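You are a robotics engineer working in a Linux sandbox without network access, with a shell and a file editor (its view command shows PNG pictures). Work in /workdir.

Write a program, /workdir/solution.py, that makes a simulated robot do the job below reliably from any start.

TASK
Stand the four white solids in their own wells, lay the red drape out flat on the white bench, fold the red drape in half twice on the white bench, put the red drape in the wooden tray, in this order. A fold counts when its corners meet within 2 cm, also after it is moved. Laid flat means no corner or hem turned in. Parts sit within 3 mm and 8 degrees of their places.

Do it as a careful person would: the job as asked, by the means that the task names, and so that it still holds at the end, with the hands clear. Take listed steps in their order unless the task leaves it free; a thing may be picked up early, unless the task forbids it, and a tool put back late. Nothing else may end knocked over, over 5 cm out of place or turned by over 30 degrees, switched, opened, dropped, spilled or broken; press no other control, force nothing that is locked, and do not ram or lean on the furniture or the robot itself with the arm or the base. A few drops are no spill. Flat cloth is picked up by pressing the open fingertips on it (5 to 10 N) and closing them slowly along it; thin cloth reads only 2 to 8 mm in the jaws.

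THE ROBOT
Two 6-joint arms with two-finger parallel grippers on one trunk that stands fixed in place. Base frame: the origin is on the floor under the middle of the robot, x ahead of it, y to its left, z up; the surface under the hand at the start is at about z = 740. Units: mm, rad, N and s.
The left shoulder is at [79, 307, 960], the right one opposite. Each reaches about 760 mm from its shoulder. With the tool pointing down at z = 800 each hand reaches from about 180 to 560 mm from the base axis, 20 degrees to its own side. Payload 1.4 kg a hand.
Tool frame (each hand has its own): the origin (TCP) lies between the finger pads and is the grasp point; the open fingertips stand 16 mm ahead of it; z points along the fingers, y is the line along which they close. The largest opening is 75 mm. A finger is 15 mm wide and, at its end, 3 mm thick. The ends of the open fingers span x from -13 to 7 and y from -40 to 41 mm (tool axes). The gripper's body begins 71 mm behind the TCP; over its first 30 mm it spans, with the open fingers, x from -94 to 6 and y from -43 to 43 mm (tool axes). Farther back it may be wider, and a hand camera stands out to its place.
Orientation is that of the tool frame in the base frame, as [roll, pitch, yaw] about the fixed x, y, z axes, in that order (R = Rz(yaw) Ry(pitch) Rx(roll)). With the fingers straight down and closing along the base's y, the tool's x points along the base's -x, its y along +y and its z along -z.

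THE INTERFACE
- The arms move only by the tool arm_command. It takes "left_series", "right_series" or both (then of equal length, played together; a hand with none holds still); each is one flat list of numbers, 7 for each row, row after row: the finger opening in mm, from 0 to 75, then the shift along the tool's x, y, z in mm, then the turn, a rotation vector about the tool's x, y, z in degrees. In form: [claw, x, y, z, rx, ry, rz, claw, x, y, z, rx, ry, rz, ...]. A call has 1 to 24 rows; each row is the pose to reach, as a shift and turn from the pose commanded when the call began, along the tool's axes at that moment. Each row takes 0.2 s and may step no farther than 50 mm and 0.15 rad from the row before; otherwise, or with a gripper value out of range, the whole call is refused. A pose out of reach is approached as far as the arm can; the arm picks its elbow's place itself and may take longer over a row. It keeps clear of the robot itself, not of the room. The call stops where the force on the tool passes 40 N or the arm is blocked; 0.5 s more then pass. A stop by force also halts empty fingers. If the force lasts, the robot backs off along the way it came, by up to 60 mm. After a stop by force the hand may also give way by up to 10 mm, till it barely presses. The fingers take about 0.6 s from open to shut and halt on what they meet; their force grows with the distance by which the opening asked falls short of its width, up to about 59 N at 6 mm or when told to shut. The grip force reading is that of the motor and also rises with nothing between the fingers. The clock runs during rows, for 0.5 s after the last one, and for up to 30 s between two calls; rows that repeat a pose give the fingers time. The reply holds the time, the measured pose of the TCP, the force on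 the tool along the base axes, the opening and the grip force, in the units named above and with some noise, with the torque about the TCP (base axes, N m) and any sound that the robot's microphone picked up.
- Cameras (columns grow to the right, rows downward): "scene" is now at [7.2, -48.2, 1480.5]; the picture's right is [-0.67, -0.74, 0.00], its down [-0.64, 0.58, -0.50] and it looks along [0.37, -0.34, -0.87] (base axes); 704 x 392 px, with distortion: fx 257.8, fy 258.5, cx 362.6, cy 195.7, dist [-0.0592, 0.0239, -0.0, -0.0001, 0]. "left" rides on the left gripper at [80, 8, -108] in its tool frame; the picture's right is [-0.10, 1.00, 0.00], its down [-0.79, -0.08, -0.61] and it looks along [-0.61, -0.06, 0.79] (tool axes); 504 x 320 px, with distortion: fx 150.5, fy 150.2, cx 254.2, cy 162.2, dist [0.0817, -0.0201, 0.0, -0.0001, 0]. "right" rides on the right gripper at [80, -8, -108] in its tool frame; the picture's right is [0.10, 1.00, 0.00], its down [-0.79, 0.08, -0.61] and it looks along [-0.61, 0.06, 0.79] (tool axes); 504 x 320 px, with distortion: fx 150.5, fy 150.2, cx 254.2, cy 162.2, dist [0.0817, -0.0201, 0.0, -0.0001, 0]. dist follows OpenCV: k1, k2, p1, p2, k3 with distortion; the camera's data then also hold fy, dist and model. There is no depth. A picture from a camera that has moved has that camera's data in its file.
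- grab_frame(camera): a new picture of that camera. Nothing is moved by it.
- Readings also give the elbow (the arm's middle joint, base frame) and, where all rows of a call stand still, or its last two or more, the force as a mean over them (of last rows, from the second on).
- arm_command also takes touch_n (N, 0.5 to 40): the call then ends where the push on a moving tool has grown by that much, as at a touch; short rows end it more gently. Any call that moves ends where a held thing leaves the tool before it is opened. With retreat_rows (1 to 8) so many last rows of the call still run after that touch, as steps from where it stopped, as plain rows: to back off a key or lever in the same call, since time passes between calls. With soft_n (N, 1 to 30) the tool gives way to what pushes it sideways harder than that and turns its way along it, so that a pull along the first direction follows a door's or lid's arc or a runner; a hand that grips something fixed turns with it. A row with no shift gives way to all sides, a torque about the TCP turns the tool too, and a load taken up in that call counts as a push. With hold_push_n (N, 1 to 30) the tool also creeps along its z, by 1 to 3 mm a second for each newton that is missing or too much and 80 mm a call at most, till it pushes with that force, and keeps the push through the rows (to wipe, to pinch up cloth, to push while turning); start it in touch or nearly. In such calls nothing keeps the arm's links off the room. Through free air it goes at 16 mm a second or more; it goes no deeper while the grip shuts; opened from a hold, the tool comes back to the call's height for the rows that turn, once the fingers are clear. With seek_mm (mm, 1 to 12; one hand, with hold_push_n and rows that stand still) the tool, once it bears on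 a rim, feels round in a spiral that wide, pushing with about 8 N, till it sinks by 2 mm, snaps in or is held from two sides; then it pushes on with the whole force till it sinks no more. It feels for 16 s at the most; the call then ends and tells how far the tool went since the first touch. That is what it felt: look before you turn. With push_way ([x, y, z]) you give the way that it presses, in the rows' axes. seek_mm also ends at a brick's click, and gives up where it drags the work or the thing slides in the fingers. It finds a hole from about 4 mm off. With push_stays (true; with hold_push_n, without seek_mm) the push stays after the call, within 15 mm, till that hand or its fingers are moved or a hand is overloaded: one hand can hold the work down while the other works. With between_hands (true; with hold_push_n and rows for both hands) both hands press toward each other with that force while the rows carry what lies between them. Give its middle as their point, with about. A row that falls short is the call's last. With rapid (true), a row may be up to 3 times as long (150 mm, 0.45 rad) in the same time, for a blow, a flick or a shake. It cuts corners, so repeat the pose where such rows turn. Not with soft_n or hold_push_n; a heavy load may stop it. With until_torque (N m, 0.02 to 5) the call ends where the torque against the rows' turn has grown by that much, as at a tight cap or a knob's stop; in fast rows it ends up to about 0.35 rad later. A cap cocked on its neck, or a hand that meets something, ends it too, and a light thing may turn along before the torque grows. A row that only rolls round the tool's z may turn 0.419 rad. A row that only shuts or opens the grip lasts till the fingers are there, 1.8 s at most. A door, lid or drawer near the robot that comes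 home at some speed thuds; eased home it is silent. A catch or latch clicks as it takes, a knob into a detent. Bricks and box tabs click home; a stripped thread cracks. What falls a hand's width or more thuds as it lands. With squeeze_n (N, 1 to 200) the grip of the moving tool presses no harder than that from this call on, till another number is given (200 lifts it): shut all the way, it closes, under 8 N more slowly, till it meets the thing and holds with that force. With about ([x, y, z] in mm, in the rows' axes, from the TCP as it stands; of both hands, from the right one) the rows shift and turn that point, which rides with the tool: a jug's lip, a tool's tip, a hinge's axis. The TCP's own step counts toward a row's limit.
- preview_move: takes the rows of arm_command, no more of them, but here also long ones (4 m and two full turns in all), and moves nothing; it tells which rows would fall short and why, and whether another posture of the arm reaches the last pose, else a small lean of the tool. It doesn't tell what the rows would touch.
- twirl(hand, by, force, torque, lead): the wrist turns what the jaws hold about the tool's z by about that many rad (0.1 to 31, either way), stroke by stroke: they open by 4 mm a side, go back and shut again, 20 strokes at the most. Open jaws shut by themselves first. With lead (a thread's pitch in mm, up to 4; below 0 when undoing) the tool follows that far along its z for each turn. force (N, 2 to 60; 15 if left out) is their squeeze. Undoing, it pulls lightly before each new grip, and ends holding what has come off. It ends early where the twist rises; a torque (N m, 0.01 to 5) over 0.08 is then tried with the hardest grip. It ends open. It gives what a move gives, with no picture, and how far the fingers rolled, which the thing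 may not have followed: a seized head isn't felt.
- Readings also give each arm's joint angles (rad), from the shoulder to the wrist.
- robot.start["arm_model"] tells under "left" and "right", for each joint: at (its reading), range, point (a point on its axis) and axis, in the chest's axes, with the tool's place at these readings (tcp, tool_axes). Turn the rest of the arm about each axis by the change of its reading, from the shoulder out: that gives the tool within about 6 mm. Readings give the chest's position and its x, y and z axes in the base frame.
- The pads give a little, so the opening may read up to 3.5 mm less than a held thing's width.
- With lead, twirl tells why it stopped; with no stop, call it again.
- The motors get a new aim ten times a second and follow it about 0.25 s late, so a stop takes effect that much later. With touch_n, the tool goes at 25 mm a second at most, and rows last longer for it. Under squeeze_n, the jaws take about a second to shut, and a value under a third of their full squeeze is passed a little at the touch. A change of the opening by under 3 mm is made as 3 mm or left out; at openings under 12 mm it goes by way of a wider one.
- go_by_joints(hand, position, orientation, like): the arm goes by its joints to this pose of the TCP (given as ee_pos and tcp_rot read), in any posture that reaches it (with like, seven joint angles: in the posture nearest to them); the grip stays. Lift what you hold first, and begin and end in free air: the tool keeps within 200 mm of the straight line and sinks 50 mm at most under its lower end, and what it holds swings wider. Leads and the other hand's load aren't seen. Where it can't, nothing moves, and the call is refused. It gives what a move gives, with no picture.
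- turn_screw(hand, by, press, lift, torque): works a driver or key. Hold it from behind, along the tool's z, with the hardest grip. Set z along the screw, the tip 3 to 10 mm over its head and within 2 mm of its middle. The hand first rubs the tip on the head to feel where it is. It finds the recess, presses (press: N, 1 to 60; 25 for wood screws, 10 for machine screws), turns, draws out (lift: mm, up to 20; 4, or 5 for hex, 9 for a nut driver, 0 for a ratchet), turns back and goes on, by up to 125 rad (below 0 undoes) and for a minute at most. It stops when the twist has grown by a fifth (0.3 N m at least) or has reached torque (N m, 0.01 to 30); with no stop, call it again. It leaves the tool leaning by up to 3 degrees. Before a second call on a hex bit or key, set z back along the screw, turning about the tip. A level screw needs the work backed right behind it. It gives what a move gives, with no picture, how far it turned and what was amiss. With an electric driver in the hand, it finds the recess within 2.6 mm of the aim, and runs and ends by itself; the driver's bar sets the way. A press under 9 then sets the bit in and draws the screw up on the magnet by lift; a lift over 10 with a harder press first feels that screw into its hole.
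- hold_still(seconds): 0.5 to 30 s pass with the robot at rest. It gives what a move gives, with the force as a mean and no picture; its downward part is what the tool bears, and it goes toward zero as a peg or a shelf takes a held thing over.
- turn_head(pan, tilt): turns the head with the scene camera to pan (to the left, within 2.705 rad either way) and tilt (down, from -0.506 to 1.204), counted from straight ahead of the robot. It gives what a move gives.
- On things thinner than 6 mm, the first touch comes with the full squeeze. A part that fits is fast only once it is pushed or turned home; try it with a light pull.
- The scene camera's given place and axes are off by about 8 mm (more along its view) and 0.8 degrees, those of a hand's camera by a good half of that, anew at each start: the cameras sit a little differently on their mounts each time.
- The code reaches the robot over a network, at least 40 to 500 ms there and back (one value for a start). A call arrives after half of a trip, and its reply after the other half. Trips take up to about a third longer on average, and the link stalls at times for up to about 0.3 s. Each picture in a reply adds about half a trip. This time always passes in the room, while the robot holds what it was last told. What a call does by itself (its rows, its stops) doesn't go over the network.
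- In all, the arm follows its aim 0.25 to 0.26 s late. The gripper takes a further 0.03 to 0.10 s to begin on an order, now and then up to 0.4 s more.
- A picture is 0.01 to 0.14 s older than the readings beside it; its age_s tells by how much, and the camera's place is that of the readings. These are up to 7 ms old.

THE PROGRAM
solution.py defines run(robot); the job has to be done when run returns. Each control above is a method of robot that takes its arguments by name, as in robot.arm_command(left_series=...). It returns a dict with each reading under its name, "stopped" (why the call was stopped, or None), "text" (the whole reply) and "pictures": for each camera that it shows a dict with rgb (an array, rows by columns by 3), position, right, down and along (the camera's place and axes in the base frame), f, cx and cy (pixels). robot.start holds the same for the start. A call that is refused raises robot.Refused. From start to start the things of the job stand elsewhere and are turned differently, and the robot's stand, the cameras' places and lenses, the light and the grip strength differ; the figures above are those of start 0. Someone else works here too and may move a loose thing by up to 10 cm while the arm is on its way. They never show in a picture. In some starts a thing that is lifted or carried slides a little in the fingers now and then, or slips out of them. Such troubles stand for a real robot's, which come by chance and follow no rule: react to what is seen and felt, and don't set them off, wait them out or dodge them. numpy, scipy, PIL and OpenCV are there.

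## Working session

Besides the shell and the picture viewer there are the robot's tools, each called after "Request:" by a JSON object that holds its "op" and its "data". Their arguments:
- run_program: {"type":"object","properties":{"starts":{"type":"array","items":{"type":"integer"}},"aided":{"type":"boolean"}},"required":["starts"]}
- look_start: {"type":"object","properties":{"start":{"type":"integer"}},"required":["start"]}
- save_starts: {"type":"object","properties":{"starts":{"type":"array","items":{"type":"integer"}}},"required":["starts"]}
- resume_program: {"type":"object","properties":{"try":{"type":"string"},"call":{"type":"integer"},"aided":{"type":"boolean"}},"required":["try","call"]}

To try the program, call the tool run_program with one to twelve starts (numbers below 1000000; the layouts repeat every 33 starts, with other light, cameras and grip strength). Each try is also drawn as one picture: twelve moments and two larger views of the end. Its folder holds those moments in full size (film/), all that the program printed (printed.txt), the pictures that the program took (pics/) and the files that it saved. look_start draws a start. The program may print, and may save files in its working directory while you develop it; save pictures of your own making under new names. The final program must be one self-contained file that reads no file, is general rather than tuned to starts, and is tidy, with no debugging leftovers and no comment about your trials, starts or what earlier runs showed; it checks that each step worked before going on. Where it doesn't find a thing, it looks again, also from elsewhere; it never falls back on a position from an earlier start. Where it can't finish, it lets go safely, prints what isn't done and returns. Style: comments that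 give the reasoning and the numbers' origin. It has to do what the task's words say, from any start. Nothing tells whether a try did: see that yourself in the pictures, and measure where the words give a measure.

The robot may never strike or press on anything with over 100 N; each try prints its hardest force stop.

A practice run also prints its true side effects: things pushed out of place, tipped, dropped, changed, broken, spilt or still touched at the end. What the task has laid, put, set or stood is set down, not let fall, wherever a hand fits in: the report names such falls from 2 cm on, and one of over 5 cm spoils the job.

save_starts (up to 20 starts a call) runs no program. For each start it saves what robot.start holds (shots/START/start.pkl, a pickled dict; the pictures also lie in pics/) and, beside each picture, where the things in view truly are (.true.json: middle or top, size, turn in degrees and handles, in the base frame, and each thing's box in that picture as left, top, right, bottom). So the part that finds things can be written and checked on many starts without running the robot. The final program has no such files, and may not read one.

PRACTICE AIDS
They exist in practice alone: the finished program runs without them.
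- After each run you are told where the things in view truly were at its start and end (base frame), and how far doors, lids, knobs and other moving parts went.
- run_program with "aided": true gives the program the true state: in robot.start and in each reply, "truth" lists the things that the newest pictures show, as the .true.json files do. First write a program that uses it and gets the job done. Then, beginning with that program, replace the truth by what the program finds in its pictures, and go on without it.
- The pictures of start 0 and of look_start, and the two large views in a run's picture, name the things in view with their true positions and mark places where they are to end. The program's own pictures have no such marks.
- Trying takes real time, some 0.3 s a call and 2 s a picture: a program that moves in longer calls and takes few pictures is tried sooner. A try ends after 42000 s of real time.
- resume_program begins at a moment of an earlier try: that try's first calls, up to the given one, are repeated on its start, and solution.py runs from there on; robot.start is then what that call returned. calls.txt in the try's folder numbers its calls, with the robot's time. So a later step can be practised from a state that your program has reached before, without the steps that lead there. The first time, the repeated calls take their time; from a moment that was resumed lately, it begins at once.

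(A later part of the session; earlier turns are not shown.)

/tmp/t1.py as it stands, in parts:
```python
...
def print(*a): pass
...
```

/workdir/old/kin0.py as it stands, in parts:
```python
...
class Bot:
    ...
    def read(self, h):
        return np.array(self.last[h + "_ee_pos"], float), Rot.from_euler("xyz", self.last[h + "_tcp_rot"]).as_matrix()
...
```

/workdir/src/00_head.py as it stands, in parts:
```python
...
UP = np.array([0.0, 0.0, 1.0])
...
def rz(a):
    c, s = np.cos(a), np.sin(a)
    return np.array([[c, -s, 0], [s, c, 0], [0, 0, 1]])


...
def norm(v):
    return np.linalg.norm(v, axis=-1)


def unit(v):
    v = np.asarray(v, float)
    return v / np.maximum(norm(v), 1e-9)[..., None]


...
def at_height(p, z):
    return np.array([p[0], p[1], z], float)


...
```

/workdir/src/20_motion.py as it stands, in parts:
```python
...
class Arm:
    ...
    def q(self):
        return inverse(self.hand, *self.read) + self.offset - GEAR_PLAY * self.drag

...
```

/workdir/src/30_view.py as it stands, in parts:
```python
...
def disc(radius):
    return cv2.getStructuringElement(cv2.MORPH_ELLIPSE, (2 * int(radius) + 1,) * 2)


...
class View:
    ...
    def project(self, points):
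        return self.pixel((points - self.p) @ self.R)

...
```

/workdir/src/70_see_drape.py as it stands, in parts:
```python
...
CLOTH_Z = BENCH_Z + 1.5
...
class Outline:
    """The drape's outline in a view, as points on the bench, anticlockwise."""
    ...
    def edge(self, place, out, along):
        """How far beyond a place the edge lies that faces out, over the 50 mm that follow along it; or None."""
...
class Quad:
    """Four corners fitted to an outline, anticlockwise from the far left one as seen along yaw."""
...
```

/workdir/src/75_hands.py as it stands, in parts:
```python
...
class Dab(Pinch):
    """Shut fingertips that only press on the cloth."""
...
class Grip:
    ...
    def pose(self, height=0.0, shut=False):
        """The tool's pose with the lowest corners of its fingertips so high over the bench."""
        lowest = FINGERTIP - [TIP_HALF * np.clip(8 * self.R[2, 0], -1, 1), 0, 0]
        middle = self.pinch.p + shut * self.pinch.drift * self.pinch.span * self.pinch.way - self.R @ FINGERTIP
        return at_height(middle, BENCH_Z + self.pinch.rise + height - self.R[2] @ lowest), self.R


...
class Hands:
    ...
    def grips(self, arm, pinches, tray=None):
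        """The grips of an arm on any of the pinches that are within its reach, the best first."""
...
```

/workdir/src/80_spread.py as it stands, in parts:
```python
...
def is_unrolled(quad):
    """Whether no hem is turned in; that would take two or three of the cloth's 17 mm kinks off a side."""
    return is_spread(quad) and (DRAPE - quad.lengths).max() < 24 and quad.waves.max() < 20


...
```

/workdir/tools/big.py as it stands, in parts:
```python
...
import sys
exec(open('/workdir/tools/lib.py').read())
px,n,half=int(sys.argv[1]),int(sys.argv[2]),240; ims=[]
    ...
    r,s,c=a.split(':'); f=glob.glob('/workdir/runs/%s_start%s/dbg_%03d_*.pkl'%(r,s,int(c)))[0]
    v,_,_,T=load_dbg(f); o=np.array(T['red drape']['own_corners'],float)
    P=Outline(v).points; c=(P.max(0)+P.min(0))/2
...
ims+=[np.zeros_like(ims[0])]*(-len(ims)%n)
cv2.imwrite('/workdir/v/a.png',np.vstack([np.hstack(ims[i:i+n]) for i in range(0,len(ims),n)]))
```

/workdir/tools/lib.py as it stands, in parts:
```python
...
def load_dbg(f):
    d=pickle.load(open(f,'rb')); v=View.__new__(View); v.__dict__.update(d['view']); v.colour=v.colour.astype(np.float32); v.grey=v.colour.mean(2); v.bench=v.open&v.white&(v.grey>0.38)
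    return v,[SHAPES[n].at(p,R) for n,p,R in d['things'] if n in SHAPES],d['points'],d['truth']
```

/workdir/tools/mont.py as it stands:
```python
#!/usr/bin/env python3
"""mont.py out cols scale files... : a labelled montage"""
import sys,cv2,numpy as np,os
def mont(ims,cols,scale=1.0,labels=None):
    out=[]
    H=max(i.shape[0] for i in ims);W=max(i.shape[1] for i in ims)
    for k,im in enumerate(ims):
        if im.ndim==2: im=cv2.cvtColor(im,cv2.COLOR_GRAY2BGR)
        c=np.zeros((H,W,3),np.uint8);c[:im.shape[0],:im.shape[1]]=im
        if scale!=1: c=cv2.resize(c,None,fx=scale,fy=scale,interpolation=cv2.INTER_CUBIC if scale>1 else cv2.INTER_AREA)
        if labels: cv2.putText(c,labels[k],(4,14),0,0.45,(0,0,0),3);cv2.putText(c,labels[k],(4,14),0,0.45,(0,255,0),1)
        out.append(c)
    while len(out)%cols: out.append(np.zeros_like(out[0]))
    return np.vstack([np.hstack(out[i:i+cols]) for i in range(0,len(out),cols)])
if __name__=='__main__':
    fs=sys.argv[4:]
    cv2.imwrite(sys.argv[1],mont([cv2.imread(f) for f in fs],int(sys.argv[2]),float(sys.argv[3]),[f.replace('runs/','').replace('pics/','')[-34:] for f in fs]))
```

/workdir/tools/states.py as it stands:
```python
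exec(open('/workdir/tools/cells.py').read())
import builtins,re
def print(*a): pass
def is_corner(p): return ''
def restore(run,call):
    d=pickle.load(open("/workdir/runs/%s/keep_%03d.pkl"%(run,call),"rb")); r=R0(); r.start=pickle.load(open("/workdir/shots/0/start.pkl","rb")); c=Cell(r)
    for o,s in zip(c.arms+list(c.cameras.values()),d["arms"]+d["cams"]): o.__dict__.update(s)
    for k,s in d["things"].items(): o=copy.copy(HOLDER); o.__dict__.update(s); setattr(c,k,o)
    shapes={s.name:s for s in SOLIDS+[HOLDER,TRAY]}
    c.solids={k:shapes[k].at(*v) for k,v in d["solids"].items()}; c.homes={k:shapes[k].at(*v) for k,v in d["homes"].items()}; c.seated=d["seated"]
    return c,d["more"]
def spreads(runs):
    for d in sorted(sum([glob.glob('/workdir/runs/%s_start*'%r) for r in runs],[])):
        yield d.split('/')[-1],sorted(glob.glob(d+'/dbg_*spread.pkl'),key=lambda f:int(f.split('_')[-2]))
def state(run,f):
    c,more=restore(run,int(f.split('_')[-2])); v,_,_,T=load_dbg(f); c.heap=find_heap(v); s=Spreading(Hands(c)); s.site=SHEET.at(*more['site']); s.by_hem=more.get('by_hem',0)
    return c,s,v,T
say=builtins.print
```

```bash
cd /workdir && sed -n '/^class Arm/,$p' src/20_motion.py; sed -n '75,125p;197,211p' src/50_cell.py
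```

```text
class Arm:
    """One arm: what it was told, what it reads, and how its readings err."""

    def __init__(self, hand, reading):
        self.hand, self.shoulder = hand, SHOULDER[hand]
        self.ahead = inverse(hand, self.shoulder + [300, 0, -100], tool_turn(0))
        self.set_error(np.zeros(12))
        self.wall = level(0), 1000.0  # the way to the wall behind the bench and its distance, once they are known
        self.update(reading)
        self.told, self.claw = self.read, OPEN  # the pose that the next rows count from
        self.forget_aim()

    def forget_aim(self):
        self.drag = np.zeros(6)  # the way that each joint last moved, -1 to 1
        self.aim = self.q        # the true joint angles that are aimed at
        self.push = np.zeros(3)  # the force that the tool is asked to exert
        self.trim = np.zeros(6)  # what settling has added to the command

    def set_error(self, error):
        """Six joint offsets, then a shift and a turn of the whole arm.

        The shift is counted at a tool ahead of the shoulder, where it is least.
        """
        self.error, self.offset, self.turn = error, error[:6], turn_matrix(error[9:])
        read, true = (forward(self.hand, self.ahead + d)[0] for d in (0, self.offset))
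        self.shift = read + error[6:9] - self.turn @ true

    def tool(self, q):
        """The true pose of the tool at true joint angles."""
        p, R = forward(self.hand, q)
        return self.turn @ p + self.shift, self.turn @ R

    def joints(self, p, R):
        return inverse(self.hand, (p - self.shift) @ self.turn, self.turn.T @ R)

    def update(self, reading):
        turn = Rotation.from_euler("xyz", reading[self.hand + "_tcp_rot"]).as_matrix()
        self.read = (np.array(reading[self.hand + "_ee_pos"], float), turn)
        self.width = float(reading[self.hand + "_width"])
        self.force = np.array(reading[self.hand + "_contact_force"], float)

    @property
    def q(self):
        return inverse(self.hand, *self.read) + self.offset - GEAR_PLAY * self.drag

    @property
    def pose(self):
        return self.tool(self.q)

    @property
    def goal(self):
        return self.tool(self.aim)

    def leeways(self, p, R):
        """About the radians left to the joint stops, to singular elbow, wrist and shoulder, to robot, wall and bench."""
        q = self.joints(p, R)
        short = norm(self.tool(q)[0] - p) if q[2] <= ELBOW_STRAIGHT else 0.0
        centres, radii = p + OPEN_HAND[:, :3] @ R.T, OPEN_HAND[:, 3]
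        # Within 0.35 rad of a straight elbow, its friction alone reads as 40 N and stops the arm.
        return np.append(np.minimum(q - self.offset - Q_LOW, Q_HIGH + self.offset - q),
                         [0.5 * (q[2] - ELBOW_STRAIGHT - 0.35) - short / 100, 1.25 - abs(q[4] - np.pi / 2),
                          (norm((p - R @ HAND - self.shoulder)[:2]) - 45) / 300,
                          (body_gap(self.hand, q - self.offset) - 10) / 150,
                          (self.wall[1] - centres @ self.wall[0] - radii).min() / 200,
                          (centres[:, 2] - radii - BENCH_Z)[BEHIND_FINGERS].min() / 70])

    def leeway(self, p, R):
        return self.leeways(p, R).min()

    def line(self, p, R=None, step=30.0, rows=1, start=None):
        """Joint rows that take the tool along a straight line."""
        p0, R0 = start or self.goal
        turn = turn_vector(R0.T @ (R0 if R is None else R))
        n = int(np.ceil(max(rows, norm(p - p0) / step, norm(turn) * 280 / step)))
        return [self.joints(p0 + t * (p - p0), R0 @ turn_matrix(t * turn))
                for t in np.arange(1, n + 1) / n]

    def swing(self, p, R, floor=CLEAR_Z, step=40.0):
        """Joint rows to a pose: by the joints, but over floor and round the robot itself."""
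        def cleared(q):
            place, turn = self.tool(q)
            lowest = (place[2] + OPEN_HAND[:, :3] @ turn[2] - OPEN_HAND[:, 3]).min()
            place = place + max(0.0, floor - lowest) * UP
            out = level(heading(place - self.shoulder))
            for rise, away in DETOURS:
                if self.leeway(place + rise * UP + away * out, turn) > enough:
                    return self.joints(place + rise * UP + away * out, turn)
            return q

        enough = min(0.08, self.leeway(p, R), self.leeway(*self.goal)) - 0.01
        end = self.joints(p, R)
        knots = np.array([self.aim, *map(cleared, np.linspace(self.aim, end, 25)), end])
        poses = [self.tool(q) for q in knots]
        way = np.cumsum([0] + [max(norm(b[0] - a[0]), 300 * norm(turn_vector(a[1].T @ b[1])), 1e-3)
                               for a, b in zip(poses, poses[1:])])
        self.trim = np.zeros(6)
        return spread_over(knots, int(np.ceil(way[-1] / step)), way)

    def order(self, q, push):
        """The pose to command so that the joints come to q and the tool exerts push."""
        self.drag = np.clip(self.drag + (q - self.aim) / 0.002, -1, 1)
        self.aim, self.push = q, push
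        points, _, p, _ = chain(self.hand, q)
        band = DEAD_BAND.copy()
        # The shoulder's friction grows with its load, so with the wrist's reach.
        band[1] *= 0.55 + 0.45 * norm((points[3] - points[1])[:2]) / 380
        spring = jacobian(self.hand, q)[:3].T @ push / 1000 / STIFFNESS
        told = q - self.offset + self.drag * (band + GEAR_PLAY) + spring + self.trim
        told[2] = max(told[2], ELBOW_STRAIGHT + 0.1)
        return forward(self.hand, np.clip(told, Q_LOW + 0.04, Q_HIGH - 0.04))

    def make_up(self):
        """Add to the command what each joint still lacks, where that is more than its jitter."""
        lack = self.aim - self.q
        matters = abs(lack) > JITTER + GEAR_PLAY
        # A joint that has gone too far must cross its dead band again, and then tends to jump.
        back = matters & (lack * self.drag < 0)
        self.trim += matters * lack - back * np.sign(lack) * 2 * JITTER
        self.drag = np.where(matters, np.sign(lack), self.drag)


def in_short_rows(tracks):
    """The same tracks, with rows put in wherever a step is longer than arm_command takes."""
    rows = {arm: [arm.told] for arm in tracks}
    for poses in zip(*tracks.values()):
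        steps = [(p - old[-1][0], turn_vector(old[-1][1].T @ R), claw)
                 for (p, R, claw), old in zip(poses, rows.values())]
        parts = int(max(max(norm(shift) / ROW_MM, norm(turn) / ROW_RAD) for shift, turn, _ in steps)) + 1
        for (shift, turn, claw), old in zip(steps, rows.values()):
            p, R = old[-1][:2]
            old += [(p + t * shift, R @ turn_matrix(t * turn), claw) for t in np.arange(1, parts + 1) / parts]
    return {arm: old[1:] for arm, old in rows.items()}


class Rig:
    """The robot with its two arms."""

    def __init__(self, robot):
        self.robot = robot
        self.left, self.right = self.arms = [Arm(hand, robot.start) for hand in SIDE]
        self.reply = robot.start

    def note(self, reply):
        self.reply = reply
        for arm in self.arms:
            arm.update(reply)

    def play(self, paths, claw=None, push=(0, 0, 0), rest=2):
        """Run joint rows ({arm: rows}) while the opening and the push ramp to new values, for all or by arm.

        The wrists need two rows of rest to catch up.
        """
        n = max(len(path) for path in paths.values())
        tracks = {arm: [] for arm in paths}
        for arm, path in paths.items():
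            claw0, push0 = arm.claw, arm.push
            claw1, push1 = (value[arm] if isinstance(value, dict) else value for value in (claw, push))
            claw1 = claw0 if claw1 is None else claw1
            for t, q in zip(np.arange(1, n + 1) / n, spread_over([arm.aim, *path], n)):
                pose = arm.order(q, push0 + t * (np.asarray(push1) - push0))
                opening = claw0 + t * (claw1 - claw0)
                # To narrow openings the fingers go by way of a wider one, which would ruck the cloth up.
                tracks[arm].append((*pose, opening * (opening > 13)))
            tracks[arm] += tracks[arm][-1:] * rest
        self.follow(tracks)

    def follow(self, tracks):
        """Command poses ({arm: [(place, turn, opening)]}), call after call.

        A joint that sticks in its dead band can stop a call as blocked, and a change in a pinched
        fold as a lost load. These are worth going on after, as is a joint that grazes its end.
        """
        stops = 0
        while any(tracks.values()):
            tracks = in_short_rows(tracks)
            done = min(CALL_ROWS, *map(len, tracks.values()))
            series = {}
            for arm, track in tracks.items():
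                p0, R0 = arm.told
                series[arm.hand + "_series"] = [
                    float(x) for p, R, claw in track[:done]
                    for x in (np.clip(claw, 0, OPEN), *(R0.T @ (p - p0)), *np.degrees(turn_vector(R0.T @ R)))]
            self.note(self.robot.arm_command(**series))
            short = re.search(".*out of reach.*", self.reply["text"])
            trouble = self.reply["stopped"] or (short and short[0])
            if trouble:
                print("  !", trouble[:150], [a.width for a in tracks])  # dev
                row = re.search(r"row (\d+)", trouble)
                done, stops = min(done, int(row[1])) if row else done, stops + 1 + ("outside" in trouble)
            for arm, track in tracks.items():
                arm.told, arm.claw = track[done - 1][:2], track[done - 1][2]
                if trouble:
                    self.resync(arm)
            if trouble and (stops > 3 or not re.search("blocked|left the|at its end|this posture", trouble)):
                for arm in tracks:
                    arm.forget_aim()
                raise Stopped(trouble)
            tracks = {arm: track[done - bool(trouble and not short):] for arm, track in tracks.items()}

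    def resync(self, arm):
        """Make the commanded pose known again by commanding the present one in the base frame."""
        p, R = arm.told = arm.read
        try:
            self.note(self.robot.go_by_joints(
                hand=arm.hand, position=p.tolist(),
                orientation=Rotation.from_matrix(R).as_euler("xyz").tolist(),
                like=list(self.reply[arm.hand + "_joint angles"])))
        except self.robot.Refused as refusal:
            print("The commanded pose is taken from the reading:", refusal)

    def move(self, arm, p, R=None, step=30.0, **options):
        self.play({arm: arm.line(p, R, step)}, **options)

    def stay(self, arms, rows, **options):
        """Rows in which only the opening or the push changes."""
        self.play({arm: [arm.aim] * rows for arm in arms}, **options)

    def settle(self, arms, within=2.5, tries=3):
        """Correct the command till the tools read within so many mm of their goals."""
        for _ in range(tries):
            off = [arm for arm in arms if norm(arm.pose[0] - arm.goal[0]) > within]
            if not off:
                return
            for arm in off:
                arm.make_up()
            self.stay(off, 2, rest=0)

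    def travel(self, arm, p, R, floor=CLEAR_Z, **options):
        self.travel_all({arm: (p, R)}, floor, **options)

    def travel_all(self, poses, floor=CLEAR_Z, **options):
        """Swing arms to poses ({arm: pose}), bowing outward or one after the other if that keeps them apart."""
        def gaps(rows):
            return np.array([arms_gap(*(dict(zip(rows, row)).get(arm, arm.aim) for arm in self.arms))
                             for row in zip(*rows.values())])

        paths = {arm: [arm.aim, *arm.swing(*pose, floor)] for arm, pose in poses.items()}
        n, choices = max(map(len, paths.values())) - 1, []
        bow = np.outer(np.minimum(1, 2 * np.sin(np.linspace(0, np.pi, n + 1)[1:])), [-1, 0, 0, 0, 0, 0])
        enough = min(ARMS_APART, *gaps({arm: (path[0], path[-1]) for arm, path in paths.items()})) - 2
        for aside, late in itertools.product((0.0, 0.15, 0.3, 0.5, 0.7), (None, *paths)[:2 * len(paths) - 1]):
            rows = {arm: spread_over(path, n) + aside * bow for arm, path in paths.items()}
            if aside and min(arm.leeway(*arm.tool(q)) for arm in rows for q in rows[arm]) < 0:
                continue
            if late:
                rows = {arm: np.pad(rows[arm], [(n, 0) if arm is late else (0, n), (0, 0)], "edge") for arm in rows}
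            choices.append((gaps(rows).min(), rows))
            if choices[-1][0] > enough:
                break
        self.play(max(choices, key=first)[1], **options)

    def let_go(self, arms, claw):
        """Ease the push, open and rise from where the hands truly are."""
        poses = {arm: arm.pose for arm in arms}
        for arm in arms:
            arm.trim = np.zeros(6)
        self.play({arm: arm.line(*pose) for arm, pose in poses.items()}, rest=1)
        self.stay(arms, 3, claw=claw, rest=1)
        self.play({arm: arm.line(p + np.clip(CLEAR_Z + 45 - p[2], 0, LIFT) * UP, step=12)
                   for arm, (p, _) in poses.items()})

    def back_off(self, arms):
        """After a stop: take the hands a little up and toward their shoulders, as far as they go."""
        for arm in arms:
            arm.forget_aim()
            try:
                back = at_height(arm.shoulder - arm.goal[0], 0)
                self.move(arm, arm.goal[0] + (norm(back) - 300) / 5 * unit(back) + 40 * UP, step=20)
            except Stopped as trouble:
                print(f"The {arm.hand} hand is held up: {trouble}")

    def park(self, arms, tries=4):
        """Swing arms, folded short, to their own sides, out of the scene camera's way."""
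        poses = {}
        for arm in arms:
            yaw = -SIDE[arm.hand] * np.radians(118)
            place = arm.shoulder + 210 * level(yaw) + 20 * UP
            if norm(arm.goal[0] - place) > 30:
                poses[arm] = place, tool_turn(yaw)
        try:
            if poses:
                self.travel_all(poses)
        except Stopped:
            if tries == 1:
                raise
            self.back_off(poses)
            self.park(arms, tries - 1)
    """The robot with its cameras, and what it knows of the bench."""

    def __init__(self, robot):
        super().__init__(robot)
        self.cameras = {arm: Camera(arm.hand, robot.start, arm) for arm in self.arms}
        self.cameras[None] = Camera("scene", robot.start)
        self.holder = self.tray = self.board = self.bench = self.heap = None
        self.solids, self.seated, self.vacated = {}, set(), []
        self.homes = {}  # where the things stood that have been shifted out of the way
        self.first_glance = None
        self.chance = np.random.default_rng(0)

    def look(self, arm=None):
        """A view from an arm's hand, or from the head."""
        camera = self.cameras[arm]
        return View(camera, self.robot.grab_frame(camera=camera.name)["pictures"][camera.name])

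    def wall_gap(self, centres, radii):
        """Clearance of balls from the bench's back edge, where the wall is."""
        return (self.bench.across / 2 - (centres - self.bench.p) @ self.bench.R[:, 0] - radii).min()

    def edge_gap(self, points):
        """How far points lie inside the bench's outline."""
        return (self.bench.depths - (points - self.bench.p) @ self.bench.R @ self.bench.faces.T).min(-1)

    def nearest_arm(self, p):
        return min(self.arms, key=lambda arm: norm(p - arm.shoulder))

    def obstacles(self, but=None):
        things = [self.holder, self.tray, self.board, self.heap, *self.solids.values()]
        return [thing for thing in things if thing and (not but or thing.name != but.name)]

    def ease(self, arm, p, R, balls, obstacles):
        """The least margin of a pose and of the way up from it: 0 for none, near 1 for ample."""
        if R[2, 2] > -0.4 or norm(p - arm.shoulder) > 780:
            return -9.0
        margin = arm.leeway(p, R) / 0.2
        if margin > 0:
            centres, radii = p + balls[:, :3] @ R.T, balls[:, 3]
            # The farther back on the hand, the less exactly its place is known.
            ample = 6 + 0.08 * norm(balls[:, :3])
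            margin = min(1.0, margin, arm.leeway(p + LIFT * UP, R) / 0.2, self.wall_gap(centres, radii) / 40,
                         ((centres[:, 2] - BENCH_Z - radii) / ample).min())
            for thing in obstacles:
                gap = ((thing.gap(centres) - radii) / ample).min()
                margin = min(margin, 0.8 + gap / 5 if thing is self.heap else gap)  # the drape may be brushed
        # Of equals, take an upright hand with its wrist little rolled.
        return margin - 0.3 * (1 + R[2, 2]) - 0.02 * abs(arm.joints(p, R)[5])

    def viewpoints(self, arm, target, nearest, count):
        """Poses in free air that show target above the fingertips, from as near as the arm gets."""
        thing.p, thing.R = to.p, to.R

    def glance(self):
        """A view from the head with the arms out of the way; notes what has been moved."""
        self.park(self.arms)
        view = self.look()
        for arm in self.arms:
            view.mask_arm(arm)
        self.heap = find_heap(view)
        for thing in (self.holder, self.tray):
            found = refind_wood(thing, view, [self.solids[name] for name in self.seated])
            if found and norm(found.p - thing.p) > 12:
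                self.note_moved(thing, found)
        return view
```

```bash
cd /workdir && ls runs/166_start0/dbg_*end*.pkl runs/166_start80/dbg_*end*.pkl runs/166_start74/dbg_*end*.pkl; cat > tools/cornerview.py <<'EOF'
"""cornerview.py cols files: top views round the true corner nearest to the camera"""
import sys
exec(open('/workdir/tools/lib.py').read())
cols=int(sys.argv[1]); ims=[]
for f in sys.argv[2:]:
    v,_,_,T=load_dbg(f[:-4]+'.pkl'); o=np.array(T['red drape']['own_corners'],float); i=norm((o-v.p)[:,:2]).argmin()
    g=np.mgrid[70:-70:-.6,70:-70:-.6]; P=np.dstack([g[0]+o[i,0],g[1]+o[i,1],np.full(g[0].shape,741.5)])
    uv=v.project(P.reshape(-1,3)).reshape(*g[0].shape,2).astype(np.float32)
    im=cv2.remap(np.uint8(np.clip(v.colour[...,::-1],0,1.1)**.7*235),uv[...,0],uv[...,1],cv2.INTER_CUBIC)
    cv2.circle(im,(117,117),2,(0,255,0),-1); d=v.p-o[i]
    cv2.putText(im,f.split('start')[1].replace('dbg_','')[:-4]+' c%d z%d'%(i,o[i,2]-740),(3,12),0,.4,(0,120,0)); cv2.putText(im,'%d %d %d'%tuple(d),(3,228),0,.4,(255,0,0)); ims.append(im)
ims+=[np.zeros_like(ims[0])]*(-len(ims)%cols)
cv2.imwrite('/workdir/v/a.png',np.vstack([np.hstack(ims[i:i+cols]) for i in range(0,len(ims),cols)]))
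EOF
python3 tools/cornerview.py 4 $(for s in 0 80 74 29 22; do ls runs/166_start$s/dbg_*end*.pkl | head -4; done)
```

```text
runs/166_start0/dbg_245_endl.pkl
runs/166_start0/dbg_246_endr.pkl
runs/166_start0/dbg_249_endl.pkl
runs/166_start0/dbg_250_endr.pkl
runs/166_start0/dbg_298_endl.pkl
runs/166_start0/dbg_299_endr.pkl
runs/166_start0/dbg_303_endl.pkl
runs/166_start0/dbg_304_endr.pkl
runs/166_start74/dbg_175_endl.pkl
runs/166_start74/dbg_176_endr.pkl
runs/166_start74/dbg_179_endl.pkl
runs/166_start74/dbg_180_endr.pkl
runs/166_start74/dbg_226_endl.pkl
runs/166_start74/dbg_227_endr.pkl
runs/166_start74/dbg_230_endl.pkl
runs/166_start74/dbg_231_endr.pkl
runs/166_start80/dbg_311_endl.pkl
runs/166_start80/dbg_312_endr.pkl
runs/166_start80/dbg_316_endl.pkl
runs/166_start80/dbg_317_endr.pkl
runs/166_start80/dbg_362_endl.pkl
runs/166_start80/dbg_363_endr.pkl
runs/166_start80/dbg_366_endl.pkl
runs/166_start80/dbg_367_endr.pkl
```

View /workdir/v/a.png

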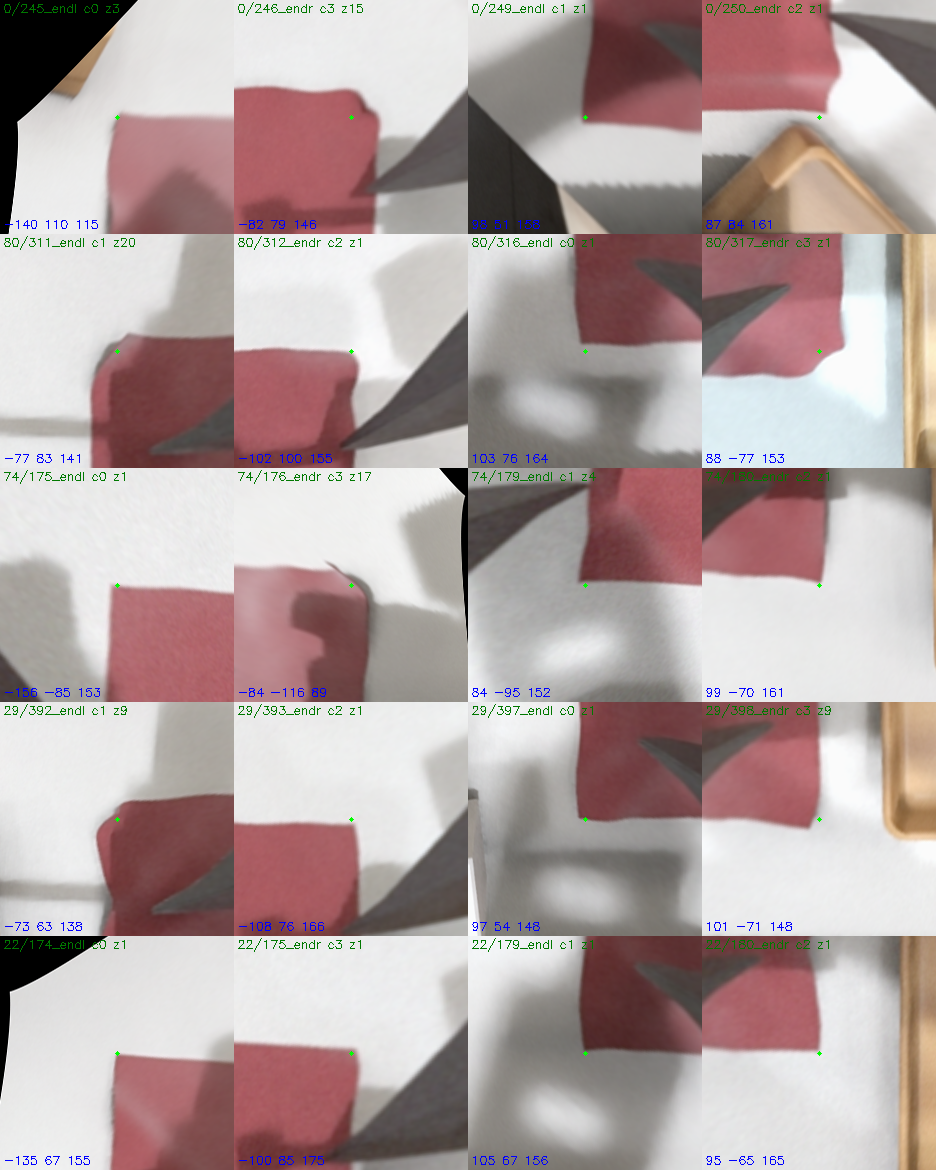

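```bash
cd /workdir && cat > /tmp/cm.py <<'EOF'
exec(open('/workdir/tools/lib.py').read())
rows=[]
for f in sorted(glob.glob('/workdir/runs/16[356]_*/dbg_*_end?.pkl')):
    v,_,_,T=load_dbg(f); d=T['red drape']; o=np.array(d['own_corners'],float)
    s=norm(o-np.roll(o,-1,0))
    if s.min()<300: continue
    i=norm((o-v.p)[:,:2]).argmin(); hems=[unit((o[(i+k)%4]-o[i])*[1,1,0]) for k in (1,-1)]
    dg=unit(hems[0]+hems[1]); hems=[rz(np.pi/4)@dg,rz(-np.pi/4)@dg]
    try: O=Outline(v)
    except Failed: continue
    p=at_height(o[i],CLOTH_Z); r=[]
    for st in (0,10,20):
        c=p
        for it in range(2):
            e=[O.edge(c+st*a,-b,a) for a,b in (hems,hems[::-1])]
            if None in e: c=None; break
            c=c-e[0]*hems[1]-e[1]*hems[0]
        r.append(np.nan if c is None else ((O.points-c)@dg)[norm(O.points-c)<45].min())
    short=393-max(s[i],s[i-1]); t=(v.p-p)@dg/(v.p[2]-740)
    rows.append((r[1],f.split('/')[-2][:3]+'_'+f.split('start')[1].replace('dbg_','')[:-4],i,o[i,2]-740,short,t,r))
pickle.dump(rows,open('/tmp/rows.pkl','wb'))
print(len(rows),'nan',sum(np.isnan(r[0]) for r in rows))
for r in sorted([r for r in rows if not np.isnan(r[0])],key=lambda r:-r[0]):
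    if r[0]>3.8 or r[3]>8 or r[4]>8: print('%-22s c%d z%2d short%3d t%5.2f'%r[1:6],np.round(r[6],1))
print(np.nanpercentile([r[6] for r in rows if r[3]<5 and r[4]<5],[5,25,50,75,95],axis=0))
EOF
python3 /tmp/cm.py
```

```text
144 nan 6
166_80/311_endl        c1 z20 short  9 t-0.03 [15.5 15.5 15.4]
163_0/163_endl         c1 z 1 short  3 t 0.16 [11.9 13.  13.9]
165_77/1128_endr       c2 z 1 short  7 t 0.20 [10.8 11.7 12.1]
166_74/176_endr        c3 z17 short  6 t-0.28 [10.8 11.2 11.1]
166_80/317_endr        c3 z 1 short 18 t 0.04 [10.9 10.9 11.4]
165_77/1127_endl       c3 z10 short 14 t 0.18 [10.6 10.8 10.9]
166_29/392_endl        c1 z 9 short 10 t 0.03 [11.3 10.7 10.4]
166_0/246_endr         c3 z15 short 17 t 0.70 [ 9.6  9.8 10. ]
165_72/377_endr        c3 z12 short  8 t-0.09 [9.5 9.5 9.6]
165_90/528_endr        c0 z 3 short -1 t 2.64 [ nan  8.8 27. ]
166_25/376_endr        c2 z 1 short  4 t 0.15 [7.3 7.3 6.5]
165_93/709_endl        c3 z 1 short  2 t 0.95 [7.2 7.1 7.2]
165_84/452_endl        c1 z12 short  6 t 0.03 [6.7 7.  7.2]
165_77/1133_endr       c1 z 1 short  1 t 0.17 [6.4 6.3 6.5]
165_73/437_endl        c1 z13 short  3 t-0.27 [5.6 6.2 nan]
165_93/710_endr        c0 z 1 short  6 t-0.13 [6.2 5.9 4.4]
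163_8/150_endr         c2 z 1 short  3 t-0.04 [5.  5.2 5. ]
165_93/714_endr        c1 z 1 short  2 t 0.12 [5.  5.1 5.1]
165_97/342_endl        c2 z 1 short  2 t 0.14 [4.9 5.  5.1]
165_82/785_endr        c2 z 1 short  3 t 1.06 [4.9 4.9 4.7]
166_82/289_endl        c0 z11 short  3 t 0.45 [4.  4.6 5. ]
163_29/168_endr        c3 z12 short  1 t 0.10 [5.1 4.6 3.3]
163_0/167_endl         c0 z 1 short  2 t 0.09 [4.4 4.3 3.9]
163_25/170_endl        c0 z 1 short  0 t 0.73 [4.3 4.2 4.2]
166_21/180_endr        c2 z 1 short -2 t 0.12 [3.3 4.2 4.1]
165_82/784_endl        c3 z 1 short  1 t-0.42 [3.7 4.2 4.5]
163_8/154_endl         c0 z 1 short  2 t 0.72 [3.9 4.  4.1]
165_82/788_endl        c0 z 3 short  1 t 0.08 [2.8 3.9 3.9]
165_77/633_endr        c2 z 1 short  0 t 0.13 [ 2.2  3.9 23. ]
166_80/316_endl        c0 z 1 short  9 t 0.14 [3.5 3.6 3.7]
166_80/312_endr        c2 z 1 short 10 t 0.92 [3.2 3.3 2.9]
166_82/290_endr        c3 z13 short 13 t 0.82 [2.1 2.4 2.3]
166_29/398_endr        c3 z 9 short -1 t 0.12 [3.2 2.3 1.1]
165_74/308_endr        c2 z 9 short  4 t 0.16 [1.1 1.1 0.7]
165_96/657_endr        c3 z 9 short  1 t 0.76 [-1.3 -1.6 -1.8]
165_93/325_endl        c1 z14 short  1 t 0.77 [-3.4 -4.5 -4.9]
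163_21/177_endl        c0 z 9 short -1 t 0.93 [-5.9 -6.7 -6.9]
[[-0.61 -0.94 -1.1 ]
 [ 0.96  0.7   0.59]
 [ 1.96  2.    1.95]
 [ 2.83  3.1   3.06]
 [ 4.95  5.17  6.52]]
```

```bash
cd /workdir && python3 tools/cornerview.py 4 runs/163_start0/dbg_163_endl.pkl runs/165_start77/dbg_1128_endr.pkl runs/166_start25/dbg_376_endr.pkl runs/165_start93/dbg_709_endl.pkl runs/165_start77/dbg_1133_endr.pkl runs/165_start93/dbg_710_endr.pkl runs/165_start84/dbg_452_endl.pkl runs/165_start73/dbg_437_endl.pkl runs/165_start72/dbg_377_endr.pkl runs/165_start77/dbg_1127_endl.pkl runs/166_start82/dbg_290_endr.pkl runs/165_start93/dbg_325_endl.pkl
```

```text
(no output)
```

View /workdir/v/a.png

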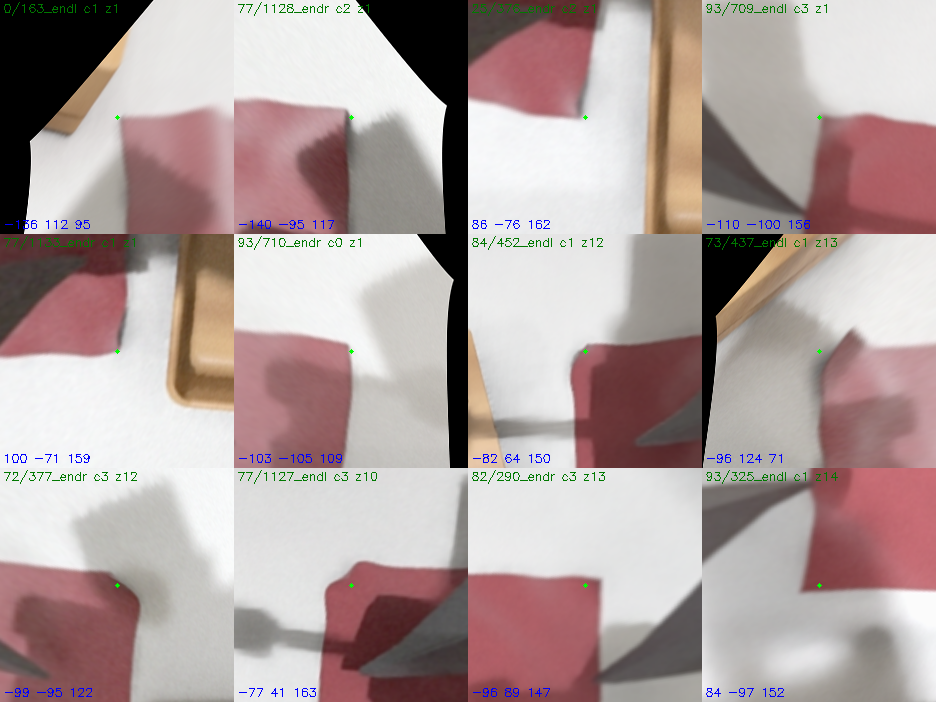

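```bash
cd /workdir && sed -n '/^class View/,/def project/p' src/30_view.py; grep -n -A10 "^def sample" src/30_view.py; grep -n -B1 -A8 "def mask_\|def pale" src/30_view.py | head -60; cat > /tmp/cm2.py <<'EOF'
exec(open('/workdir/tools/lib.py').read())
def corner_seen(view, place, hems):
    steps = np.arange(-35, 75)
    spots = at_height(place, CLOTH_Z) + np.dstack(np.meshgrid(steps, steps, indexing="ij")) @ np.array(hems)
    pixels = np.float32(view.project(spots.reshape(-1,3))).reshape(len(steps),len(steps),2)
    redness = cv2.remap(cv2.GaussianBlur(view.colour @ np.float32([1, -2, 1]),(0,0),SIG), pixels, None, cv2.INTER_LINEAR)
    cloth = cv2.morphologyEx(np.uint8(redness > np.maximum(0.45 * cv2.dilate(redness, disc(3)), TH)), cv2.MORPH_OPEN, disc(1))
    if cloth.sum()<1000: return np.nan
    tip = np.argwhere(cloth); tip=tip[tip.sum(1).argmin()]
    hem = [np.median(c[:, t + 8:t + 45].argmax(0)) for c, t in ((cloth, tip[1]), (cloth.T, tip[0]))]
    return (tip.sum() - sum(hem)) / 2 ** 0.5
rows=[]
for f in sorted(glob.glob('/workdir/runs/16[356]_*/dbg_*_end?.pkl')):
    v,_,_,T=load_dbg(f); d=T['red drape']; o=np.array(d['own_corners'],float)
    s=norm(o-np.roll(o,-1,0))
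    if s.min()<300: continue
    i=norm((o-v.p)[:,:2]).argmin(); hems=[unit((o[(i+k)%4]-o[i])*[1,1,0]) for k in (1,-1)]
    dg=unit(hems[0]+hems[1]); hems=[rz(np.pi/4)@dg,rz(-np.pi/4)@dg]
    p=at_height(o[i],CLOTH_Z); r=[]
    for SIG,TH in ((.5,.05),(.5,.07),(.7,.06),(.5,.1)): r.append(corner_seen(v,p,hems))
    short=393-max(s[i],s[i-1]); t=(v.p-p)@dg/(v.p[2]-740)
    rows.append((r[1],f.split('/')[-2][:3]+'_'+f.split('start')[1].replace('dbg_','')[:-4],i,o[i,2]-740,short,t,r))
print(len(rows),'nan',sum(np.isnan(r[0]) for r in rows))
for r in sorted([r for r in rows if not np.isnan(r[0])],key=lambda r:-r[0]):
    if r[0]>4.5 or r[3]>10 or r[4]>10: print('%-22s c%d z%2d short%3d t%5.2f'%r[1:6],np.round(r[6],1))
print(np.nanpercentile([r[6] for r in rows if r[3]<5 and r[4]<5],[5,25,50,75,95],axis=0))
EOF
python3 /tmp/cm2.py
```

```text
class View:
    """A picture, balanced so that the bench is white, and where it was taken."""

    def __init__(self, camera, picture):
        self.camera, self.given = camera, given_place(picture)
        self.focal = np.float32([picture["f"], picture.get("fy", picture["f"])])
        self.centre = np.float32([picture["cx"], picture["cy"]])
        self.k1, self.k2 = map(float, picture.get("dist", (0, 0))[:2])
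        arm = camera.arm
        if arm:
            R = self.given[1] @ camera.mount[1].T
            p = self.given[0] - camera.bias - R @ camera.mount[0]
            self.q = inverse(arm.hand, p, R) - GEAR_PLAY * arm.drag
            self.width = arm.width
        self.locate()

        rgb = cv2.GaussianBlur(np.asarray(picture["rgb"], np.float32), (0, 0), 0.6)
        pixels = rgb[::4, ::4].reshape(-1, 3)
        pixels = pixels[pixels.max(1) < 250]  # clipped ones have lost their colour cast
        self.colour = rgb / np.median(pixels[pixels.min(1) >= np.percentile(pixels.min(1), 75)], 0)
        self.grey = self.colour.mean(2)
        r, g, b = np.log(cv2.GaussianBlur(self.colour, (0, 0), 0.7) + 0.04).transpose(2, 0, 1)
        # Log colour ratios: the holder and tray are yellower than floor, door and drape.
        self.wood = (r - b > 0.45) & (g - b > 0.22) & (r - g < 0.6)
        self.red = (r - g > 0.4) & (g - b < 0.2) & ~self.wood
        self.pale = self.wood | (r - b > 0.22) & (g - b > 0.42 * (r - b))  # glare leaves wood only its hue
        self.blue = b - r > 0.25
        self.white = (abs(r - b) < 0.25) & (r - g < 0.2) & (self.grey > 0.2)
        self.mask_robot()
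        self.bench = self.open & self.white & (self.grey > 0.38)  # shadows are lighter than that, the hands darker
        self.evidence = {}

    def locate(self):
        """Place the view by the present calibration."""
        arm = self.camera.arm
        if arm:
            p, R = self.tool = arm.tool(self.q + arm.offset)
            shift, turn = self.camera.corrected(*self.camera.mount)
            self.p, self.R = p + R @ shift, R @ turn
        else:
            self.p, self.R = self.camera.corrected(*self.given)

    def mask_robot(self):
        """Set self.open: 1 where neither the own hand nor the robot's plate is in the way."""
        hidden = np.zeros(self.grey.shape, np.uint8)
        if self.camera.arm:
            finger = np.vstack([FINGER, [[11, 21, -68], [-70, 0, -68], [-70, 21, -68]]]) + [0, self.width / 2, 0]
            body = np.array(list(itertools.product((-94, 10), (-50, 50), (-58, -100))))
            for part in (finger, finger * [1, -1, 1], body):
                fill_hull(hidden, self.project(self.tool[0] + part @ self.tool[1].T))
        else:
            corners = np.array(list(itertools.product((-1, 1), repeat=3)))
            fill_hull(hidden, self.project(PLATE_CENTRE + corners * PLATE_HALF))
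        hidden[[0, -1]] = hidden[:, [0, -1]] = 1
        self.open = 1 - cv2.dilate(hidden, disc(3))

    def mask_arm(self, arm):
        """Take an arm out of the open part of a scene view."""
        hidden, ring = np.zeros_like(self.open), np.array([level(angle) for angle in np.arange(8) * np.pi / 4])
        for centre, radius in zip(arm_balls(arm.hand, arm.q), LINK_RADII):
            fill_hull(hidden, self.project(centre + (radius + 15) * ring @ self.R.T))
        self.open &= 1 - hidden

    def stretch(self, x):
        r2 = np.minimum(x[..., :1] ** 2 + x[..., 1:] ** 2, 4.0)
        return 1 + r2 * (self.k1 + self.k2 * r2)

    def pixel(self, local):
        x = local[..., :2] / np.maximum(local[..., 2:], 1)
        return x * self.stretch(x) * self.focal + self.centre

    def project(self, points):
11:def sample(image, uv):
12-    """Bilinear values of an image at pixel places of any shape."""
13-    grid = uv.reshape(-1, uv.shape[-2], 2).astype(np.float32)
14-    values = cv2.remap(image, grid, None, cv2.INTER_LINEAR, borderMode=cv2.BORDER_REPLICATE)
15-    return values.reshape(uv.shape[:-1] + image.shape[2:])
16-
17-
18-def disc(radius):
19-    return cv2.getStructuringElement(cv2.MORPH_ELLIPSE, (2 * int(radius) + 1,) * 2)
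20-
21-
91-
92:    def mask_robot(self):
93-        """Set self.open: 1 where neither the own hand nor the robot's plate is in the way."""
94-        hidden = np.zeros(self.grey.shape, np.uint8)
95-        if self.camera.arm:
96-            finger = np.vstack([FINGER, [[11, 21, -68], [-70, 0, -68], [-70, 21, -68]]]) + [0, self.width / 2, 0]
97-            body = np.array(list(itertools.product((-94, 10), (-50, 50), (-58, -100))))
98-            for part in (finger, finger * [1, -1, 1], body):
99-                fill_hull(hidden, self.project(self.tool[0] + part @ self.tool[1].T))
100-        else:
--
105-
106:    def mask_arm(self, arm):
107-        """Take an arm out of the open part of a scene view."""
108-        hidden, ring = np.zeros_like(self.open), np.array([level(angle) for angle in np.arange(8) * np.pi / 4])
109-        for centre, radius in zip(arm_balls(arm.hand, arm.q), LINK_RADII):
110-            fill_hull(hidden, self.project(centre + (radius + 15) * ring @ self.R.T))
111-        self.open &= 1 - hidden
112-
113-    def stretch(self, x):
114-        r2 = np.minimum(x[..., :1] ** 2 + x[..., 1:] ** 2, 4.0)
144 nan 0
166_80/311_endl        c1 z20 short  9 t-0.03 [13.4 13.4 13.4 14.8]
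166_74/176_endr        c3 z17 short  6 t-0.28 [10.6 10.6 10.6  9.9]
166_80/317_endr        c3 z 1 short 18 t 0.04 [10.6 10.6 10.6 10.6]
165_72/377_endr        c3 z12 short  8 t-0.09 [9.9 9.9 9.9 9.9]
165_77/1127_endl       c3 z10 short 14 t 0.18 [ 9.9  9.9 10.6  9.9]
166_0/246_endr         c3 z15 short 17 t 0.70 [9.2 9.2 9.2 9.2]
166_29/392_endl        c1 z 9 short 10 t 0.03 [9.2 9.2 9.2 9.2]
165_93/710_endr        c0 z 1 short  6 t-0.13 [7.1 7.1 7.1 7.1]
165_73/437_endl        c1 z13 short  3 t-0.27 [6.4 6.4 6.4 7.1]
165_84/452_endl        c1 z12 short  6 t 0.03 [6.4 6.4 6.4 6.4]
163_8/150_endr         c2 z 1 short  3 t-0.04 [5.7 5.7 6.4 5.7]
165_77/1133_endr       c1 z 1 short  1 t 0.17 [5.7 5.7 5.7 5.7]
165_93/714_endr        c1 z 1 short  2 t 0.12 [4.9 4.9 4.9 4.9]
165_97/342_endl        c2 z 1 short  2 t 0.14 [4.9 4.9 4.9 4.9]
166_82/289_endl        c0 z11 short  3 t 0.45 [4.9 4.9 4.9 4.9]
163_29/168_endr        c3 z12 short  1 t 0.10 [4.2 4.2 4.2 4.2]
166_82/290_endr        c3 z13 short 13 t 0.82 [2.1 2.1 1.4 2.1]
166_80/312_endr        c2 z 1 short 10 t 0.92 [1.4 1.4 2.1 2.1]
165_93/325_endl        c1 z14 short  1 t 0.77 [-3.5 -3.5 -2.8 -3.5]
[[-1.41 -1.66 -1.41 -1.41]
 [ 0.71  0.71  0.71  0.71]
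 [ 1.41  1.41  1.41  1.41]
 [ 2.65  2.65  2.83  2.83]
 [ 4.24  4.24  4.24  4.24]]
```

```bash
cd /workdir && cat > /tmp/reach.py <<'EOF'
exec(open('/workdir/tools/states.py').read())
for run,fs in spreads(['163','165','166']):
    for f in fs[::-1]:
        c,s,v,T=state(run,f); q=Quad(Outline(v),s.site.yaw)
        if is_unrolled(q): break
    else: continue
    out=[]
    for i in range(4):
        inward=-unit(q.out[i]+q.out[i-1]); txt='  NONE        '
        for turn in (0,.4,-.4,.8,-.8,1.57):
            gs=[g for arm in c.arms for g in s.hands.grips(arm,[Dab(q.corners[i]+3*inward,rz(turn)@inward)])[:1]]
            if gs:
                g=max(gs,key=lambda g:g.merit); p,R=g.pose(40); cam=p+R@[80,0,-108]-q.corners[i]
                txt='%s t%4.1f l%3.0f %4.0f/%3.0f'%(g.arm.hand[0],turn,np.degrees(g.lean),cam@np.cross(UP,inward),cam[2]); break
        out.append(txt)
    say('%-12s'%run,' | '.join(out))
EOF
python3 /tmp/reach.py
```

```text
163_start0   r t 0.4 l 40 -130/ 87 | r t 0.0 l-25  -20/188 | r t 0.0 l-25   20/188 | r t-0.4 l 45  133/ 75
163_start12  r t 0.0 l-25   20/188 | r t-0.4 l-25  -19/188 | r t 0.0 l  0   80/162 | r t 1.6 l 45   -0/ 75
163_start17  l t 0.4 l 35 -126/ 98 | l t 0.4 l 25 -115/120 | l t 0.0 l-10   57/176 | r t 0.0 l 45  144/ 75
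163_start21  l t 0.0 l 35 -137/ 98 | l t 0.4 l  0  -74/162 | r t 0.0 l-10   57/176 | r t-0.8 l 45  100/ 75
163_start22  l t 0.0 l 35 -137/ 98 | l t 0.0 l -5  -69/169 | r t 0.0 l-10   57/176 | r t 0.0 l 35  137/ 98
163_start24  r t 0.4 l 35 -126/ 98 | r t 0.0 l-20  -33/185 | r t 0.0 l  0   80/162 | r t 1.6 l 45   -0/ 75
163_start25  l t 0.8 l 45 -100/ 75 | l t 0.0 l 10 -100/148 | l t 0.0 l-10   57/176 | r t 0.0 l 45  144/ 75
163_start26  l t 0.0 l 45 -144/ 75 | l t 0.0 l -5  -69/169 | r t 0.0 l-20   33/185 | r t 0.0 l 25  125/120
163_start29  l t 0.0 l 30 -131/109 | l t-0.4 l-30   -7/189 | r t 0.0 l-15   45/181 | r t 0.0 l 35  137/ 98
163_start31  l t 0.0 l 25 -125/120 | l t 0.0 l-25  -20/188 | r t 0.0 l-15   45/181 | r t 0.0 l 35  137/ 98
163_start4   l t 0.0 l 45 -144/ 75 | l t-0.4 l-25  -19/188 | r t 0.0 l  0   80/162 | r t-0.8 l 45  100/ 75
163_start8   l t 0.4 l 35 -126/ 98 | l t 0.0 l -5  -69/169 | l t 0.0 l -5   69/169 | r t 0.0 l 35  137/ 98
165_start72  l t 0.4 l 35 -126/ 98 | l t 0.0 l -5  -69/169 | r t 0.0 l-15   45/181 | r t 0.0 l 30  131/109
165_start73  l t 0.0 l 45 -144/ 75 | r t 0.0 l-25  -20/188 | r t 0.0 l-25   20/188 | r t 0.0 l-30   -7/189
165_start74  l t 0.8 l 35  -95/ 98 | l t 0.0 l -5  -69/169 | l t 0.0 l -5   69/169 | r t 0.0 l 35  137/ 98
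165_start77  l t 0.4 l 40 -130/ 87 | l t 0.0 l -5  -69/169 | l t 0.0 l-10   57/176 |   NONE        
165_start80  l t 0.4 l 25 -115/120 | l t 0.0 l-20  -33/185 | r t 0.0 l-15   45/181 | r t 0.0 l 35  137/ 98
165_start82  l t 0.0 l 45 -144/ 75 | r t-0.4 l-25  -19/188 | r t 0.0 l-15   45/181 | r t-0.4 l 45  133/ 75
165_start84  l t 0.0 l 25 -125/120 | l t 0.0 l-25  -20/188 | r t 0.0 l-15   45/181 | r t 0.0 l 40  141/ 87
165_start90  r t 0.0 l 40 -141/ 87 | r t 0.0 l-25  -20/188 | r t 0.0 l  0   80/162 |   NONE        
165_start93  l t 0.4 l 45 -133/ 75 | l t 0.0 l  0  -80/162 | l t 0.0 l-15   45/181 | r t 0.0 l 40  141/ 87
165_start96  l t 0.0 l 45 -144/ 75 | l t 0.0 l-20  -33/185 | r t 0.0 l-30    7/189 | r t 0.0 l 35  137/ 98
165_start97  l t 0.0 l 25 -125/120 | l t 0.0 l-30   -7/189 | r t 0.0 l-15   45/181 | r t 0.0 l 35  137/ 98
166_start0   l t 0.0 l 45 -144/ 75 | r t-0.8 l-35    4/190 | r t 0.0 l-30    7/189 | r t 0.0 l-10  -57/176
166_start12  l t 0.0 l 35 -137/ 98 | r t-0.8 l-30   -5/189 | r t 0.0 l  0   80/162 | r t 1.6 l 45   -0/ 75
166_start21  l t 0.0 l 35 -137/ 98 | l t-0.4 l-20  -30/185 | r t 0.0 l-15   45/181 | r t 0.0 l 35  137/ 98
166_start22  l t 0.4 l 35 -126/ 98 | l t 0.0 l -5  -69/169 | r t 0.0 l-10   57/176 | r t 0.0 l 40  141/ 87
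166_start25  l t 0.8 l 45 -100/ 75 | l t 0.0 l  0  -80/162 | l t 0.0 l -5   69/169 | r t 0.0 l 40  141/ 87
166_start26  l t 0.0 l 35 -137/ 98 | l t 0.4 l 15 -101/139 | r t 0.0 l-15   45/181 | r t 0.0 l 40  141/ 87
166_start29  l t 0.0 l 25 -125/120 | l t-0.4 l-30   -7/189 | r t 0.0 l-15   45/181 | r t 0.0 l 35  137/ 98
166_start74  l t 0.8 l 40  -98/ 87 | l t 0.0 l  0  -80/162 | l t 0.0 l -5   69/169 | r t 0.0 l 35  137/ 98
166_start8   l t 0.8 l 40  -98/ 87 | l t 0.0 l  0  -80/162 | l t 0.0 l -5   69/169 | r t 0.0 l 35  137/ 98
166_start80  l t 0.0 l 30 -131/109 | l t 0.4 l -5  -63/169 | r t 0.0 l-10   57/176 | r t 0.0 l 35  137/ 98
166_start82  r t 0.4 l 40 -130/ 87 | r t 0.0 l-20  -33/185 | r t 0.0 l-25   20/188 | r t 0.0 l-25  -20/188
166_start93  l t 0.0 l-35   -6/190 | l t 0.4 l 20 -108/130 | r t 0.0 l-20   33/185 | r t 0.0 l 35  137/ 98
```

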